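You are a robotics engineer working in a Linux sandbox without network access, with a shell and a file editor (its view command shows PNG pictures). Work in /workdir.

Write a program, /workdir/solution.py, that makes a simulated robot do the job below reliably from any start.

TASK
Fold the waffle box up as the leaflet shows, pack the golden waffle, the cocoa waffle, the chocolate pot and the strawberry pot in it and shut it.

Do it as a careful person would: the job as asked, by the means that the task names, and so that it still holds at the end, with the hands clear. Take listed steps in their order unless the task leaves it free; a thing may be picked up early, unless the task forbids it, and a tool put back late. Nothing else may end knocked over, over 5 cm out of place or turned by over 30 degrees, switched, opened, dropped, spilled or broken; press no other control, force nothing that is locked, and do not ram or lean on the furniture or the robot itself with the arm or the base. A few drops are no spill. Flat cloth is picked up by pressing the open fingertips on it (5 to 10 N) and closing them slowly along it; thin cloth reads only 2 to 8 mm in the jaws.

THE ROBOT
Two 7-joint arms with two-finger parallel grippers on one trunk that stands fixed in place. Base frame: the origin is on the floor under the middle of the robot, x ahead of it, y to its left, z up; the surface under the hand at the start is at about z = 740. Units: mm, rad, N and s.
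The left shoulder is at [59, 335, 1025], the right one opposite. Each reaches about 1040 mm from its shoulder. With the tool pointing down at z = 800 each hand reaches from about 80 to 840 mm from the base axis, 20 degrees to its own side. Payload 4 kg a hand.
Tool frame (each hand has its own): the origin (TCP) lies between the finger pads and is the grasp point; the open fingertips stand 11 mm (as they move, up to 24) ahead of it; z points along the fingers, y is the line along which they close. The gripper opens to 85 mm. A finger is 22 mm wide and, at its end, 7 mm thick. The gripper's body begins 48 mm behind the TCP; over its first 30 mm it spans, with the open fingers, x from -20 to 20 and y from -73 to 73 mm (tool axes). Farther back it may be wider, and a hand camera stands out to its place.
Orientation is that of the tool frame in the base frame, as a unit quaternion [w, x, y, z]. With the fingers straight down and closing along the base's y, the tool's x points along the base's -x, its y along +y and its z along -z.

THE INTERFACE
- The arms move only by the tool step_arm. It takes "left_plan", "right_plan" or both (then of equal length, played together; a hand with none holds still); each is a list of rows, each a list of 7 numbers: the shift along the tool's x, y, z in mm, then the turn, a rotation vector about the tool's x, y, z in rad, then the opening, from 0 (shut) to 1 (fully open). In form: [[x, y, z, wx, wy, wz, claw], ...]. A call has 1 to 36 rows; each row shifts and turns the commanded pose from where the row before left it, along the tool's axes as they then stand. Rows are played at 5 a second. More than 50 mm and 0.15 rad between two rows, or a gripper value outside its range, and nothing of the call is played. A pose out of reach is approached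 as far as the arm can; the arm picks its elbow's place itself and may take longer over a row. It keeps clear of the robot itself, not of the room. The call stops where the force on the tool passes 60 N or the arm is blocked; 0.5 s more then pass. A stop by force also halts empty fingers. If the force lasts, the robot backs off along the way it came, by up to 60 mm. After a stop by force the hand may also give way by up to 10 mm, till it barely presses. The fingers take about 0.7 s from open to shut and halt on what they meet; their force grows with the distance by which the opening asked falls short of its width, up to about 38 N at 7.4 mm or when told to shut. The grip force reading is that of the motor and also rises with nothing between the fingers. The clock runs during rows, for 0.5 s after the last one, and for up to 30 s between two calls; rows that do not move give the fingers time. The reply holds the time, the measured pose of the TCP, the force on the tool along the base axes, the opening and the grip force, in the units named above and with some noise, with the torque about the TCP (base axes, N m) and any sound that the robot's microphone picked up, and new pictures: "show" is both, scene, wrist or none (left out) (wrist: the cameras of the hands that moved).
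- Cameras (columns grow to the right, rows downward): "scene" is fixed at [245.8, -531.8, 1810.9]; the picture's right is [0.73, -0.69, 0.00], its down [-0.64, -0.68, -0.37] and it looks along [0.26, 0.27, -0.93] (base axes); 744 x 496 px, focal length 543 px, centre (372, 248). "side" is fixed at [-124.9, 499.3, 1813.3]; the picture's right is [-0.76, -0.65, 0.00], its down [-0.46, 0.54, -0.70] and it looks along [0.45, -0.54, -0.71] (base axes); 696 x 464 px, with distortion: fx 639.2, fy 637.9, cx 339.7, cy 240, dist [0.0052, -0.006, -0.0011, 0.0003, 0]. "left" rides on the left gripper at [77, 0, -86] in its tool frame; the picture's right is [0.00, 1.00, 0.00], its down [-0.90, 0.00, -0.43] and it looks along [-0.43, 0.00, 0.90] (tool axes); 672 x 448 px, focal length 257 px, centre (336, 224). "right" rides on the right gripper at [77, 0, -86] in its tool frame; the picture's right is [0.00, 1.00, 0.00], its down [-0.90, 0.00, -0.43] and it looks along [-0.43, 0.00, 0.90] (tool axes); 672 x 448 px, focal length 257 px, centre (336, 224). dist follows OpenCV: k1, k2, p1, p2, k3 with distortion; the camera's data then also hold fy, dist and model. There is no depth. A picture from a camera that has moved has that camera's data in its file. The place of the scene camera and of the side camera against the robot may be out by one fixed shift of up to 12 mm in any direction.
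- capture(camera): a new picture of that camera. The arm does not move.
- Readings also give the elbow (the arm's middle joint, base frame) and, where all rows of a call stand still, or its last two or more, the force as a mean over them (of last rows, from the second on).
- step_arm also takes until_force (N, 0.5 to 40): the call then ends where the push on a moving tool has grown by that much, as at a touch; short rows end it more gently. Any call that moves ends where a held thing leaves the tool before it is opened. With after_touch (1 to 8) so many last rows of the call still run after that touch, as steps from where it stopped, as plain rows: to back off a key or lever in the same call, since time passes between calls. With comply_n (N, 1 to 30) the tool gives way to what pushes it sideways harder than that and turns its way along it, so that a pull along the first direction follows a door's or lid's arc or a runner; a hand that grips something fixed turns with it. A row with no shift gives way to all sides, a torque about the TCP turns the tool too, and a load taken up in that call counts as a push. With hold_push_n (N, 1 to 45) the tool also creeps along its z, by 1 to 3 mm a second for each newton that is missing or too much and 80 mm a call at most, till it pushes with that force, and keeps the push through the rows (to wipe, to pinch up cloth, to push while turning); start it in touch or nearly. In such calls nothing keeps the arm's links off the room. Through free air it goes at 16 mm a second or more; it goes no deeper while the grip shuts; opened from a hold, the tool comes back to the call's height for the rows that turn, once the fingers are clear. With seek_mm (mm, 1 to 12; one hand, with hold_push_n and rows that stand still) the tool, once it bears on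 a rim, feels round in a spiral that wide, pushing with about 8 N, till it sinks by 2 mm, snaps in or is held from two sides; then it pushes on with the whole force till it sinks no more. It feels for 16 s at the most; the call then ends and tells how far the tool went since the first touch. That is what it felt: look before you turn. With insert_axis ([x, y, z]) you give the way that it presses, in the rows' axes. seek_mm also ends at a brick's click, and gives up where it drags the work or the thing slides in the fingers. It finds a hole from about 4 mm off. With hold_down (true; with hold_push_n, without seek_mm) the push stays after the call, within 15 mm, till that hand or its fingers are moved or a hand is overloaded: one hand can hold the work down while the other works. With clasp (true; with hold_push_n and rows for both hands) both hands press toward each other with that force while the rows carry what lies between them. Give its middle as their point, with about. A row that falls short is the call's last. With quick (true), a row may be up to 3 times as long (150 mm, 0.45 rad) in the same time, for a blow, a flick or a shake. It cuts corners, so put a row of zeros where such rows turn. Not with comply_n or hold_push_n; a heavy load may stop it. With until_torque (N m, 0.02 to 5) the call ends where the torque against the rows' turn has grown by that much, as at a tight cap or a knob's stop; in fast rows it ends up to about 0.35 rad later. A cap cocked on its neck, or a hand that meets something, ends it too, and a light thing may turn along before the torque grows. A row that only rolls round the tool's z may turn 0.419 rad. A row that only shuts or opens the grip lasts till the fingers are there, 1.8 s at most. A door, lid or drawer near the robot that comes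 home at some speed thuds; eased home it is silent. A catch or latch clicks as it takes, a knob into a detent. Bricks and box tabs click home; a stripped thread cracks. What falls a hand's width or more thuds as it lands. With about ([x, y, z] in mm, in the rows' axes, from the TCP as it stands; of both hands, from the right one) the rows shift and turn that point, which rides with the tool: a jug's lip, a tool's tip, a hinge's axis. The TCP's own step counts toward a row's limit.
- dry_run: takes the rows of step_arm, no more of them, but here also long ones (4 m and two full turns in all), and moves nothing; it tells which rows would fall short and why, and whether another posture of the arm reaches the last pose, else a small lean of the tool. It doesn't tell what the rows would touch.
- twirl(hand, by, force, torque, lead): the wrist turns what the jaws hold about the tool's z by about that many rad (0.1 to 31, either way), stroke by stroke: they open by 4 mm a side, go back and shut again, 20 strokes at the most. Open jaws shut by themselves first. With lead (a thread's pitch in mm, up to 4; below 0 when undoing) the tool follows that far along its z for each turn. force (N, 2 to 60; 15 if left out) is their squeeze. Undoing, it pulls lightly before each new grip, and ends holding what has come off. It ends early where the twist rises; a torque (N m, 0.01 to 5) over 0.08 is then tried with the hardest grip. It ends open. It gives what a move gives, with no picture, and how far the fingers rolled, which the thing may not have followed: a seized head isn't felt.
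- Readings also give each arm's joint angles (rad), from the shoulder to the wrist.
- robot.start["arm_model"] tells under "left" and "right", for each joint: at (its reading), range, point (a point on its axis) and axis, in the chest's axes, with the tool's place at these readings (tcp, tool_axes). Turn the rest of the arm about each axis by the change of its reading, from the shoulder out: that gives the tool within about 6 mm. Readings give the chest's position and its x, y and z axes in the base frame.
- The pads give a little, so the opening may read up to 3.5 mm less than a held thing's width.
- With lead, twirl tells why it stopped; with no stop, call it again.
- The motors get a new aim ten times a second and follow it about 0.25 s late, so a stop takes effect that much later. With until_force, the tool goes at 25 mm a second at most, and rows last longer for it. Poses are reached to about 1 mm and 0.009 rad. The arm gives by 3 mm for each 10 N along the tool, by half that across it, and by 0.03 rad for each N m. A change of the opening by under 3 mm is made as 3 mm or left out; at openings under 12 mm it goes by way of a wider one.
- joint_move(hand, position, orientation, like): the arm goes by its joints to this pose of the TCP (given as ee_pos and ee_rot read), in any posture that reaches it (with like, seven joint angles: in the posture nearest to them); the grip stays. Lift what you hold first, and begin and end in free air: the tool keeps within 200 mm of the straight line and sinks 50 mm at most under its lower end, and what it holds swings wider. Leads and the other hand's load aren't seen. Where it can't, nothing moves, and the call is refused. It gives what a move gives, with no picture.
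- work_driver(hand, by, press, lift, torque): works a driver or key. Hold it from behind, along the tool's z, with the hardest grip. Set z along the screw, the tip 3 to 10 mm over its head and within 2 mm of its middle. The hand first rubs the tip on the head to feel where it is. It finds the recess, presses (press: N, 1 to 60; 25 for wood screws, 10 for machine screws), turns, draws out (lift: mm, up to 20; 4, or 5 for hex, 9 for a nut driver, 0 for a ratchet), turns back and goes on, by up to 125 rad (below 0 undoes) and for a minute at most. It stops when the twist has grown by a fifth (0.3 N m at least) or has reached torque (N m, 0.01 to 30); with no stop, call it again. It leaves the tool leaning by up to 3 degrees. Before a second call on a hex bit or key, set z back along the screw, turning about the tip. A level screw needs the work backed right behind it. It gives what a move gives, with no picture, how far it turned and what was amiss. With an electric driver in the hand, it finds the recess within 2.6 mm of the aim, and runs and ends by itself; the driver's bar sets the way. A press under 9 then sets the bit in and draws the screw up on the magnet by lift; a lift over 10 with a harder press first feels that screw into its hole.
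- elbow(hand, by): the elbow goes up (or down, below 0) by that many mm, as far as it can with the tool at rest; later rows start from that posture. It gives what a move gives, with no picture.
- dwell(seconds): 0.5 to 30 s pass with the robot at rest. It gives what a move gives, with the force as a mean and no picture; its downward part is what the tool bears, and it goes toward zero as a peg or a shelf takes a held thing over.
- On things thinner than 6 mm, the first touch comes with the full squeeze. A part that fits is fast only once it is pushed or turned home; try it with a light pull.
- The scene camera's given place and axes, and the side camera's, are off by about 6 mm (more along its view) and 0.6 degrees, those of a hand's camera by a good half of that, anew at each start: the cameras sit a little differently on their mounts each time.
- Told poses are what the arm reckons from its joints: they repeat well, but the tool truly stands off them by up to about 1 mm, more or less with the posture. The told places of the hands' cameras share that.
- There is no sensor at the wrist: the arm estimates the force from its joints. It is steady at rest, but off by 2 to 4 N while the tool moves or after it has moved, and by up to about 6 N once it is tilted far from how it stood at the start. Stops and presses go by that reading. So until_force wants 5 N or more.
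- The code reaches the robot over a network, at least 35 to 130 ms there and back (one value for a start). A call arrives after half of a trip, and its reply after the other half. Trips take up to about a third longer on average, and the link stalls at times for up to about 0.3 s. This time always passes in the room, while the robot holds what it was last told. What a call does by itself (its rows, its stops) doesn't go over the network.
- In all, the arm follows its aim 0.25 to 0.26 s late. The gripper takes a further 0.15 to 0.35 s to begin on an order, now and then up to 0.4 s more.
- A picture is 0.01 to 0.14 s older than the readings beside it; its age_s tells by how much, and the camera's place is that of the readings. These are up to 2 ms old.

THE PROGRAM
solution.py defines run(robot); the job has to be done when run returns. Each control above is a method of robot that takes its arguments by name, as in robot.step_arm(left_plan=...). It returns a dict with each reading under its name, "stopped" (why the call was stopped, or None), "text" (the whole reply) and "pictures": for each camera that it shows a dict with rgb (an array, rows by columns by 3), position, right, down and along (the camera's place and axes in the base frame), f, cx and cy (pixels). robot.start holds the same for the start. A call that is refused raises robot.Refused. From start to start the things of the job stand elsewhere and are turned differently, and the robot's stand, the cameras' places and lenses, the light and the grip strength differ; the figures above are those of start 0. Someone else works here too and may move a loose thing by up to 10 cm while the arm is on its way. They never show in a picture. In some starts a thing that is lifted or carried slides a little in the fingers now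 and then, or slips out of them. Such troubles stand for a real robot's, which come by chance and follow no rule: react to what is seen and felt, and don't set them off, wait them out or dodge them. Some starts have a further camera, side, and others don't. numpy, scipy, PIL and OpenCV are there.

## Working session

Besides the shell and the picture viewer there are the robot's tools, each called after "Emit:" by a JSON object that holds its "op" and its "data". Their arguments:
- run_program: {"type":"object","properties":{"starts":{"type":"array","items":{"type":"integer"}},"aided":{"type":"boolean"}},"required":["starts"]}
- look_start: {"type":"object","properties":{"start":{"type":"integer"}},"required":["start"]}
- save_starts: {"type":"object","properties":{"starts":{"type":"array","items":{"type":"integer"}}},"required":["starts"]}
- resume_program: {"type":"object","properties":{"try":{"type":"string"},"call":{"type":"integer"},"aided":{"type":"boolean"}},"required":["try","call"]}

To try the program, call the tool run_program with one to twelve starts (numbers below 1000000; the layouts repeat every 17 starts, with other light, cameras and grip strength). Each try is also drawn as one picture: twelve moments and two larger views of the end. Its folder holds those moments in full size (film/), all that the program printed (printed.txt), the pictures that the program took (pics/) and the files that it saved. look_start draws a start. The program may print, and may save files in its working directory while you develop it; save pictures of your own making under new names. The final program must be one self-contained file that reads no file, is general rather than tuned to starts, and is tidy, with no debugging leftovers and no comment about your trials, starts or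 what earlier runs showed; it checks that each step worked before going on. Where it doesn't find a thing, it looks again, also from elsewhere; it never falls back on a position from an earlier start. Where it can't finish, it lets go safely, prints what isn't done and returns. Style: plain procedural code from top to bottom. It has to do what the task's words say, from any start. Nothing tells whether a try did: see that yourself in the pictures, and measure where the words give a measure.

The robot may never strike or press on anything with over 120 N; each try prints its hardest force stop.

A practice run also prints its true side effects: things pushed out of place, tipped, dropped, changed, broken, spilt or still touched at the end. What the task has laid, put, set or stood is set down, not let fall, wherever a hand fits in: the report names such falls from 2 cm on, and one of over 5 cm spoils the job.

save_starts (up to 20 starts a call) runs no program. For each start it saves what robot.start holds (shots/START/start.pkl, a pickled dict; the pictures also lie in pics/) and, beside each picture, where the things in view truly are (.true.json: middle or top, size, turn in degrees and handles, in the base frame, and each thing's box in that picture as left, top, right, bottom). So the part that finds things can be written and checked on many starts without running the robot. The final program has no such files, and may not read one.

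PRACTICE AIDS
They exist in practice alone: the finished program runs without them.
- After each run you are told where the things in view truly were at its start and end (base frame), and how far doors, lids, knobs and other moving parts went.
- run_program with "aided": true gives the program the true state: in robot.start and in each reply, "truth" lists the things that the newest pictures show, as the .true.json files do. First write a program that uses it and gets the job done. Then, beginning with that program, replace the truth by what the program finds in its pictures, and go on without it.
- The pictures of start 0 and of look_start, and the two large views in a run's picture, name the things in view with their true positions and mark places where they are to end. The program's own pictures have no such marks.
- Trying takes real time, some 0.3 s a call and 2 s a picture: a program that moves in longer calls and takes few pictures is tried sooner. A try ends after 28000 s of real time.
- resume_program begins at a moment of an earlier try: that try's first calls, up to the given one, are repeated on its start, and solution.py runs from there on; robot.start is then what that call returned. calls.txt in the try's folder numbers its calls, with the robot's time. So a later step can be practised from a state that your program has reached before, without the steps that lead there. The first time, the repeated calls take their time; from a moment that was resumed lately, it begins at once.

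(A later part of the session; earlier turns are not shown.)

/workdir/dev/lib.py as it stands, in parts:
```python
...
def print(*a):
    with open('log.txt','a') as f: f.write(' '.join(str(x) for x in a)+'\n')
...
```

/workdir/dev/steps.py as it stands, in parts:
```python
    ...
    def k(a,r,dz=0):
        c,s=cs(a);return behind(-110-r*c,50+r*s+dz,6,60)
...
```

View /workdir/v/a.png

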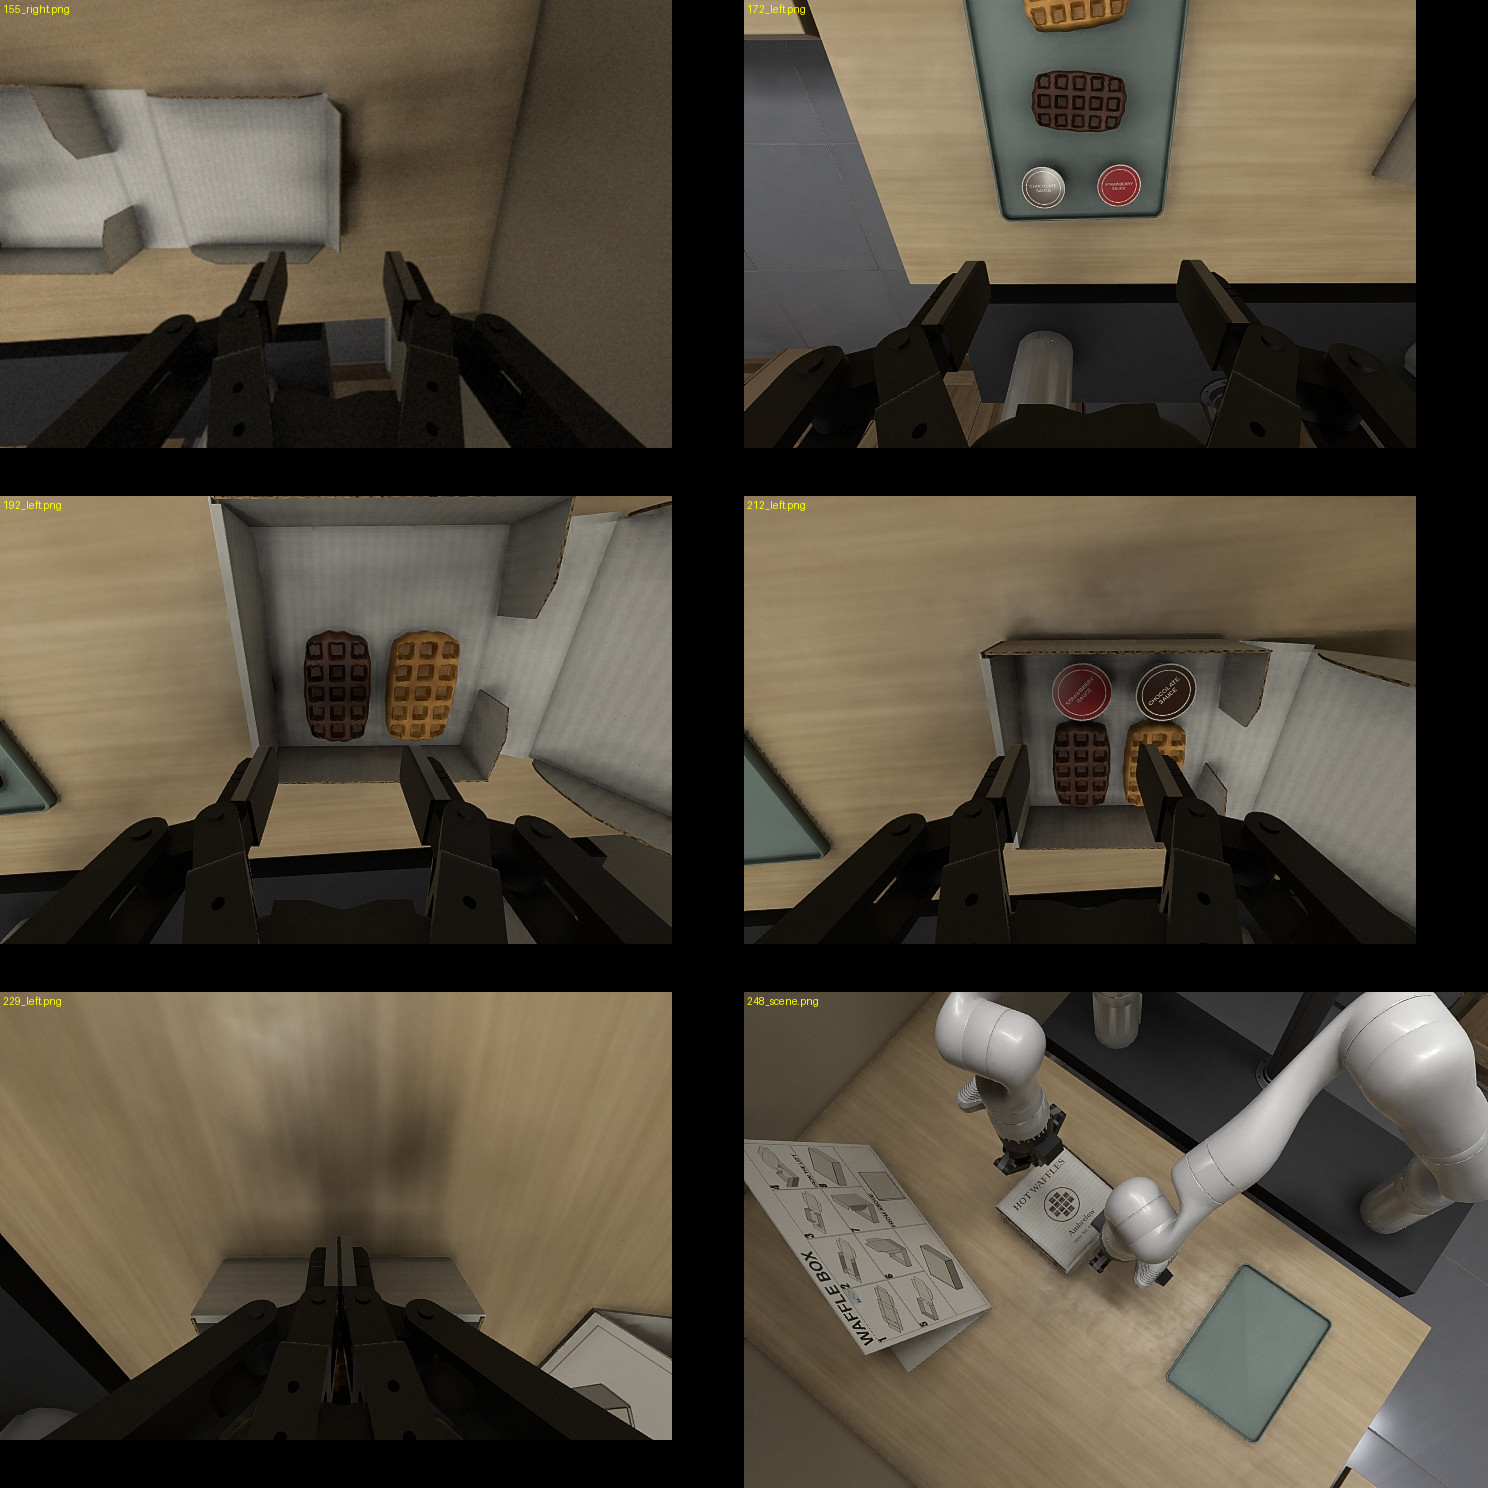

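```bash
cd /workdir; python3 - <<'E'
import pickle,json,glob,numpy as np
for s in range(17):
    T={}
    for f in sorted(glob.glob(f'shots/{s}/pics/*.true.json')):
        d=json.load(open(f))
        if isinstance(d,dict): d=d.get('things',d)
        for t in d: T[t['name']]=t
    st=pickle.load(open(f'shots/{s}/start.pkl','rb'))
    print(s,[T[n]['size'] for n in ('golden waffle','cocoa waffle','chocolate pot')],np.round(st['left_ee_pos']),np.round(st['right_ee_pos']),round(st['pictures']['right']['f']),round(st['pictures']['left']['f']),st['chest position'])
print({k:(v if k!='rgb' else v.shape) for k,v in st['pictures']['right'].items()})
print([ (k,v) for k,v in T.items() if k.startswith('waffle box ')][:3], [k for k in T])
E
cat runs/055*/log.txt | tail -42 | cut -c1-170; head -5 runs/055*/calls.txt | cut -c1-200; tail -3 runs/055*/calls.txt | cut -c1-200
```

```text
0 [[94.0, 53.0, 21.0], [92.0, 55.0, 21.0], [48.0, 48.0, 23.0]] [ 513.  177. 1044.] [ 493. -230. 1047.] 257 257 [0.2, -0.1, 1025.1]
1 [[94.0, 53.0, 21.0], [92.0, 55.0, 21.0], [48.0, 48.0, 23.0]] [499. 214. 986.] [ 516. -172.  977.] 257 257 [-0.1, -0.0, 1024.9]
2 [[94.0, 53.0, 21.0], [92.0, 55.0, 21.0], [48.0, 48.0, 23.0]] [ 438.  141. 1047.] [ 512. -182.  985.] 257 257 [-0.1, 0.0, 1024.8]
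3 [[94.0, 53.0, 21.0], [92.0, 55.0, 21.0], [48.0, 48.0, 23.0]] [ 433.  157. 1052.] [ 527. -330.  999.] 257 257 [0.1, 0.1, 1024.9]
4 [[94.0, 53.0, 21.0], [92.0, 55.0, 21.0], [48.0, 48.0, 23.0]] [ 474.  265. 1053.] [ 443. -122. 1056.] 257 257 [0.1, -0.1, 1024.8]
5 [[94.0, 53.0, 21.0], [92.0, 55.0, 21.0], [48.0, 48.0, 23.0]] [ 464.  284. 1063.] [ 446. -112. 1047.] 257 257 [-0.0, -0.0, 1024.9]
6 [[94.0, 53.0, 21.0], [92.0, 55.0, 21.0], [48.0, 48.0, 23.0]] [499. 215. 990.] [ 504. -206. 1030.] 257 257 [-0.2, 0.2, 1024.9]
7 [[94.0, 53.0, 21.0], [92.0, 55.0, 21.0], [48.0, 48.0, 23.0]] [ 518.  164. 1036.] [ 540. -318.  990.] 257 257 [0.0, 0.1, 1024.7]
8 [[94.0, 53.0, 21.0], [92.0, 55.0, 21.0], [48.0, 48.0, 23.0]] [512. 183. 988.] [ 500. -212.  980.] 257 257 [0.2, 0.1, 1024.9]
9 [[94.0, 53.0, 21.0], [92.0, 55.0, 21.0], [48.0, 48.0, 23.0]] [ 466.  463. 1034.] [ 376.  -12. 1013.] 257 257 [0.1, 0.1, 1024.8]
10 [[94.0, 53.0, 21.0], [92.0, 55.0, 21.0], [48.0, 48.0, 23.0]] [ 510.  364. 1004.] [ 524. -142.  984.] 257 257 [-0.0, -0.1, 1024.9]
11 [[94.0, 53.0, 21.0], [92.0, 55.0, 21.0], [48.0, 48.0, 23.0]] [ 472.  270. 1055.] [ 515. -174. 1018.] 257 257 [0.2, -0.2, 1025.0]
12 [[94.0, 53.0, 21.0], [92.0, 55.0, 21.0], [48.0, 48.0, 23.0]] [ 461.  412. 1020.] [ 376.   13. 1020.] 257 257 [0.0, -0.0, 1024.9]
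13 [[94.0, 53.0, 21.0], [92.0, 55.0, 21.0], [48.0, 48.0, 23.0]] [ 429.  165. 1055.] [ 522. -150. 1030.] 257 257 [0.0, -0.1, 1024.7]
14 [[94.0, 53.0, 21.0], [92.0, 55.0, 21.0], [48.0, 48.0, 23.0]] [ 515.  173. 1033.] [ 486. -244. 1036.] 257 257 [-0.1, -0.2, 1024.9]
15 [[94.0, 53.0, 21.0], [92.0, 55.0, 21.0], [48.0, 48.0, 23.0]] [ 432.  157. 1065.] [ 492. -232. 1052.] 257 257 [-0.1, 0.1, 1024.8]
16 [[94.0, 53.0, 21.0], [92.0, 55.0, 21.0], [48.0, 48.0, 23.0]] [499. 320. 992.] [ 519. -160. 1034.] 257 257 [-0.0, -0.1, 1024.9]
{'position': array([ 442.4, -160.3, 1119.2]), 'right': array([-2.e-04,  1.e+00,  5.e-04]), 'down': array([ 9.037e-01, -1.000e-04,  4.282e-01]), 'along': array([ 4.282e-01,  6.000e-04, -9.037e-01]), 'f': 256.8, 'cx': 336.0, 'cy': 224.0, 'age_s': 0.039, 'rgb': (448, 672, 3)}
[('waffle box inside', {'name': 'waffle box inside', 'top': [500.0, -206.0, 742.0], 'size': [151.0, 151.0], 'yaw': -163.0}), ('waffle box front wall', {'name': 'waffle box front wall', 'centre': [464.0, -91.0, 741.0], 'moves': 'turns', 'axis': [0.95, 0.3, 0.0], 'pivot': [472.0, -117.0, 741.0], 'now': -0.0, 'shut_open': [90.0, 0.0], 'box': [306, 279, 382, 331]}), ('waffle box left side', {'name': 'waffle box left side', 'centre': [610.0, -170.0, 741.0], 'moves': 'turns', 'axis': [0.3, -0.95, 0.0], 'pivot': [584.0, -178.0, 741.0], 'now': -0.0, 'shut_open': [90.0, 0.0], 'box': [304, 227, 366, 279]})] ['waffle box', 'golden waffle', 'waffle box inside', 'cocoa waffle', 'chocolate pot', 'strawberry pot', 'order tray', 'waffle box front wall', 'waffle box left side', 'waffle box wall top', 'waffle box left front ear', 'waffle box inner wall', 'waffle box right side', 'waffle box back wall', 'waffle box right front ear', 'waffle box left back ear']
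#180 t=360 R p=-0.5,-87.3,91.4 err=-0.5,-2.0,-0.4 e=0.3 F=-1.3,-1.6,2.8 w=0.0
    bw~94 lid=49 left lid wing=95 right lid wing=95 lid flap=60
#181 t=361 L p=-0.3,148.0,82.8 err=-0.3,0.3,-0.8 e=0.4 F=-2.5,-0.9,0.9 w=0.0
#182 shot box [441.0, -174.0, 741.0] 175.0 tilt 0 bw=90 fw=90 iw=92 lbe=90 llw=95 l=53 lf=60 rbe=90 rlw=95 wt=87 
    bw~93 lid=53 left lid wing=95 right lid wing=95 lid flap=60
#183 t=363 R p=-0.5,-39.9,104.9 err=-0.5,-1.5,-0.6 e=0.3 F=0.2,0.0,1.3 w=0.0
    bw~98 lid=66 left lid wing=95 right lid wing=95 lid flap=60
#184 t=365 L p=-0.3,128.2,82.3 err=-0.3,0.5,-1.3 e=0.4 F=0.7,1.3,1.1 w=0.0
    bw~98 lid=66 left lid wing=95 right lid wing=95 lid flap=60
#185 t=366 L p=0.0,118.7,82.5 err=0.0,1.0,-1.1 e=0.4 F=-1.6,0.8,1.0 w=0.0
    bw~97 lid=65 left lid wing=95 right lid wing=95 lid flap=70
#186 t=367 L p=-0.7,108.4,83.2 err=-0.7,0.7,-0.4 e=0.4 F=-1.6,0.2,1.8 w=0.0
    bw~98 lid=66 left lid wing=95 right lid wing=95 lid flap=89
#187 t=368 L p=-0.2,101.4,83.2 err=-0.2,0.8,-0.4 e=0.4 F=-1.3,0.8,0.6 w=0.0
    bw~98 lid=66 left lid wing=95 right lid wing=95 lid flap=98
#188 t=369 L p=-0.4,96.7,83.0 err=-0.4,1.0,-0.6 e=0.4 F=-1.8,1.6,1.3 w=0.0
    bw~98 lid=66 left lid wing=95 right lid wing=95 lid flap=104
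#190 shot box [441.0, -170.0, 741.0] 175.0 tilt 0 bw=90 fw=90 iw=92 lbe=90 llw=95 ls=89 l=66 lf=104 rbe=90 rlw=95 rs=89 wt=87 
#191 t=370 R p=-0.8,-38.0,100.2 err=-0.8,-1.4,-0.7 e=0.2 F=-0.1,-0.9,3.0 w=0.0
    bw~98 lid=71 left lid wing=95 right lid wing=95 lid flap=107
#192 t=371 R p=-0.6,-37.0,97.1 err=-0.6,-1.7,0.9 e=0.2 F=-0.7,-2.4,6.6 w=0.0
    bw~98 lid=74 left lid wing=95 right lid wing=95 lid flap=107
#193 t=372 R p=-0.8,-36.4,93.1 err=-0.8,-2.2,1.7 e=0.1 F=-0.8,-4.8,7.9 w=0.0
    bw~97 lid=78 left lid wing=95 right lid wing=95 lid flap=106
#194 t=375 L p=-0.4,145.8,121.4 err=-0.4,0.7,-0.7 e=0.2 F=-2.0,-1.8,0.8 w=0.0
    bw~97 lid=81 left lid wing=95 right lid wing=95 lid flap=96
#195 t=377 R p=-0.6,44.3,76.1 err=-0.6,-2.6,2.0 e=0.2 F=-1.9,-3.1,7.8 w=0.0
    bw~103 lid=92 left lid wing=95 right lid wing=95 lid flap=89
    bw~103 lid=92 left lid wing=95 right lid wing=95 lid flap=89
#197 t=388 R p=-1.1,45.9,98.0 err=-1.1,-1.1,-1.4 e=0.2 F=-0.3,-0.1,0.4 w=0.0
    bw~103 lid=92 left lid wing=95 right lid wing=95 lid flap=88
#198 t=391 R p=-0.6,-13.0,274.1 err=-0.6,-2.0,-0.3 e=0.2 F=-0.6,0.0,-0.4 w=0.0
    bw~103 lid=92 left lid wing=95 right lid wing=95 lid flap=88
#201 shot box [441.0, -165.0, 741.0] 175.0 tilt 0 bw=90 fw=90 iw=92 lbe=90 llw=95 ls=89 l=92 lf=88 rbe=90 rlw=95 rs=89 wt=87 
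    bw~103 lid=92 left lid wing=95 right lid wing=95 lid flap=88
1 8.7 s joint_move
2 15.6 s joint_move
3 18.5 s step_arm
4 19.9 s step_arm
5 22.0 s step_arm
199 401.4 s dwell
200 401.4 s capture
201 401.5 s capture
```

```bash
cd /workdir; for r in 035 039 040; do cut -c1-150 runs/$r*/log.txt; done; grep -n "heard" runs/040*/log.txt
```

```text
#51 t=121 L p=5.1,185.1,24.9 err=0.5,1.2,3.2 e=0.5 F=-4.2,3.2,7.8 w=51.2
#52 t=123 L p=6.1,178.2,24.3 err=1.5,7.2,2.6 e=1.2 F=-3.0,9.2,8.2 w=52.5
#53 t=127 L p=4.5,83.1,33.6 err=-0.1,-1.0,0.0 e=0.2 F=-2.8,0.7,3.8 w=50.8
   176 -0,16,156,78,80,84,85
#55 t=134 L p=5.1,156.9,109.1 err=0.5,0.9,-0.3 e=0.1 F=-3.0,-0.7,-0.2 w=50.4
   rest 0,5,92,78,80,84,85
#56 t=136 L p=-10.3,116.2,16.8 err=0.7,1.0,1.4 e=0.6 F=-2.9,2.2,4.7 w=85.3
#57 t=137 L p=-9.9,110.7,16.2 err=1.1,5.5,0.8 e=0.9 F=-3.3,7.8,7.3 w=85.7
   catch 0,5,92,78,80,84,85
#58 t=139 L p=-10.1,99.6,49.2 err=0.9,4.7,0.3 e=0.7 F=-0.6,7.5,4.5 w=85.7
   36 34,6,92,78,80,84,85
#59 t=140 L p=-9.8,81.6,64.8 err=1.2,5.4,6.6 e=1.4 F=-5.3,11.0,16.9 w=85.7
   60 57,7,94,78,80,83,85
#60 t=142 L p=0.8,66.1,72.9 err=0.8,0.8,0.7 e=0.4 F=-2.0,-0.2,1.5 w=85.3
   up 87,4,81,79,80,100,94
#61 shot box [441.0, -178.0, 741.0] 176.0 tilt 0 bw=0 fw=87 iw=81 lbe=84 lfe=100 ls=79 rbe=83 rfe=94 rs=80 wt=4 
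#62 t=144 L p=0.3,90.1,68.7 err=0.3,-0.2,0.4 e=0.2 F=-3.4,-1.8,1.1 w=40.3
   (93, 38, 36, 40) 89,4,83,81,81,93,92
#63 t=146 L p=0.4,87.0,69.1 err=0.4,-0.0,2.6 e=0.3 F=-2.1,0.8,2.8 w=34.4 STOP stopped in row 2 (left hand): the held thing left the tool; the commande
#64 t=147 L p=0.6,86.2,67.4 err=0.6,-0.8,0.9 e=0.1 F=-2.3,-0.3,4.5 w=34.4
   (93, 38, 24, 34) 90,5,96,83,83,94,90
#65 t=148 L p=-0.1,83.4,65.9 err=-0.1,-0.9,2.4 e=0.6 F=-3.9,0.7,5.6 w=29.6
   (93, 37, 12, 28) 90,7,108,84,84,90,90
#66 t=149 L p=-0.0,80.0,65.5 err=-0.0,-1.5,6.1 e=0.2 F=-1.8,2.0,11.7 w=26.9
   (93, 35, 0, 23) 90,13,112,84,84,90,90
#67 t=151 L p=0.1,83.4,63.2 err=0.1,-1.6,8.5 e=0.3 F=-3.9,2.4,14.0 w=20.8
   (93, 30, 0, 16) 90,19,118,85,85,90,90
#68 t=152 L p=0.2,85.2,61.1 err=0.2,-2.8,10.4 e=0.2 F=-4.1,3.3,17.7 w=17.2
   (93, 26, 0, 10) 90,27,121,86,86,90,90
#69 t=153 L p=0.1,90.3,55.6 err=0.1,-2.7,7.2 e=0.3 F=-3.0,0.7,13.5 w=6.1
   (93, 24, 0, 0) 90,54,126,88,88,90,90
#70 t=154 L p=0.2,90.3,55.5 err=0.2,-2.7,7.1 e=0.2 F=-2.9,0.8,12.7 w=6.1
   (93, 24, 0, 0) 90,54,125,88,88,90,90
#72 shot box [441.0, -177.0, 741.0] 176.0 tilt 0 bw=0 fw=90 iw=125 lbe=84 lfe=90 ls=88 rbe=83 rfe=90 rs=88 wt=54 
#71 t=156 L p=-0.8,90.0,50.6 err=-0.8,0.0,-1.8 e=0.1 F=-5.4,-0.4,1.2 w=7.1 q=44,50,-6,78,6,52,-48
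   loose 90,51,126,88,88,90,90
#72 t=158 L p=15.8,88.0,47.1 err=-5.9,-2.0,5.4 e=12.4 F=-2.8,-1.3,1.2 w=12.0 q=74,48,24,100,22,18,-76 STOP stopped in row 8 (left hand): the held thin
#73 t=159 L p=21.7,89.2,42.0 err=0.1,-0.8,0.3 e=0.1 F=-3.7,-0.8,1.0 w=8.8 q=91,57,44,106,22,6,-88
   tilted 90,48,128,88,88,90,90
#74 shot box [443.0, -177.0, 741.0] 175.0 tilt 0 bw=1 fw=90 iw=128 lbe=84 lfe=90 ls=88 rbe=83 rfe=90 rs=88 wt=48 
#75 t=160 L p=21.6,89.4,35.8 err=-0.1,-0.6,0.1 e=0.1 F=-2.7,-1.7,1.8 w=8.4
   10 90,49,127,88,88,90,90
#76 t=161 L p=22.0,89.7,31.9 err=0.3,-0.3,0.2 e=0.0 F=-3.0,-1.0,4.0 w=8.4
   6 90,50,127,88,88,90,90
#77 t=162 L p=21.5,89.7,30.2 err=-0.2,-0.3,2.5 e=0.6 F=-1.8,-0.8,5.7 w=8.4
   2 90,51,126,88,88,90,90
#78 t=163 L p=21.4,89.5,29.3 err=-0.3,-0.5,5.6 e=1.0 F=-3.3,-0.8,11.8 w=8.4
   -2 90,52,126,88,88,90,90
#79 t=164 L p=21.2,89.5,28.7 err=-0.5,-0.5,9.0 e=1.4 F=-3.7,-0.1,18.9 w=8.4
   -6 90,58,120,88,88,90,90
#80 t=165 L p=21.3,89.1,27.3 err=-0.3,-0.9,11.6 e=1.4 F=-5.8,1.4,24.6 w=8.8
   -10 90,73,105,89,89,90,90
#81 t=166 L p=21.3,89.1,27.2 err=-0.3,-0.9,15.5 e=1.4 F=-7.4,3.0,32.2 w=8.8
   -14 90,73,104,89,89,90,90
#82 t=167 L p=21.3,89.2,27.1 err=-0.3,-2.8,15.4 e=1.6 F=-6.8,-0.3,31.1 w=8.8
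   92 90,73,104,89,89,90,90
#83 t=168 L p=21.4,89.2,27.1 err=-0.2,-4.8,15.4 e=1.6 F=-6.6,-1.5,30.2 w=8.8
   94 90,73,104,89,89,90,90
#84 t=169 L p=21.4,89.0,27.1 err=-0.2,1.0,15.4 e=1.4 F=-7.9,5.0,32.3 w=8.8
   88 90,73,105,89,89,90,90
#86 shot box [443.0, -177.0, 741.0] 175.0 tilt 0 bw=1 fw=90 iw=105 lbe=84 lfe=90 ls=89 rbe=83 rfe=90 rs=89 wt=73 
#82 t=168 L p=21.5,90.1,27.0 err=-0.4,0.1,15.5 e=1.4 F=-10.2,5.9,28.0 w=6.3
   shut 90,76,105,89,89,90,90
#83 t=169 L p=21.9,90.2,26.7 err=0.0,0.2,19.2 e=1.3 F=-11.3,8.3,34.6 w=6.7
   deeper 90,80,100,89,89,90,90
#84 t=171 L p=22.1,89.4,26.3 err=0.4,-0.6,14.6 e=1.5 F=-5.7,2.6,28.5 w=14.7 heard: click, click
   open 90,88,92,89,89,90,90
#85 t=172 L p=21.9,90.2,35.2 err=0.2,0.2,-0.5 e=0.1 F=-3.2,0.3,0.4 w=14.5
   up 90,88,92,89,89,90,90
#86 t=174 L p=22.3,90.3,44.4 err=-0.5,0.3,0.0 e=0.1 F=-4.0,1.9,0.7 w=40.3
   wide 90,88,92,89,89,90,90
#88 shot box [443.0, -177.0, 741.0] 175.0 tilt 0 bw=0 fw=90 iw=92 lbe=84 lfe=90 ls=89 rbe=83 rfe=90 rs=89 wt=88 
5:#84 t=171 L p=22.1,89.4,26.3 err=0.4,-0.6,14.6 e=1.5 F=-5.7,2.6,28.5 w=14.7 heard: click, click
```

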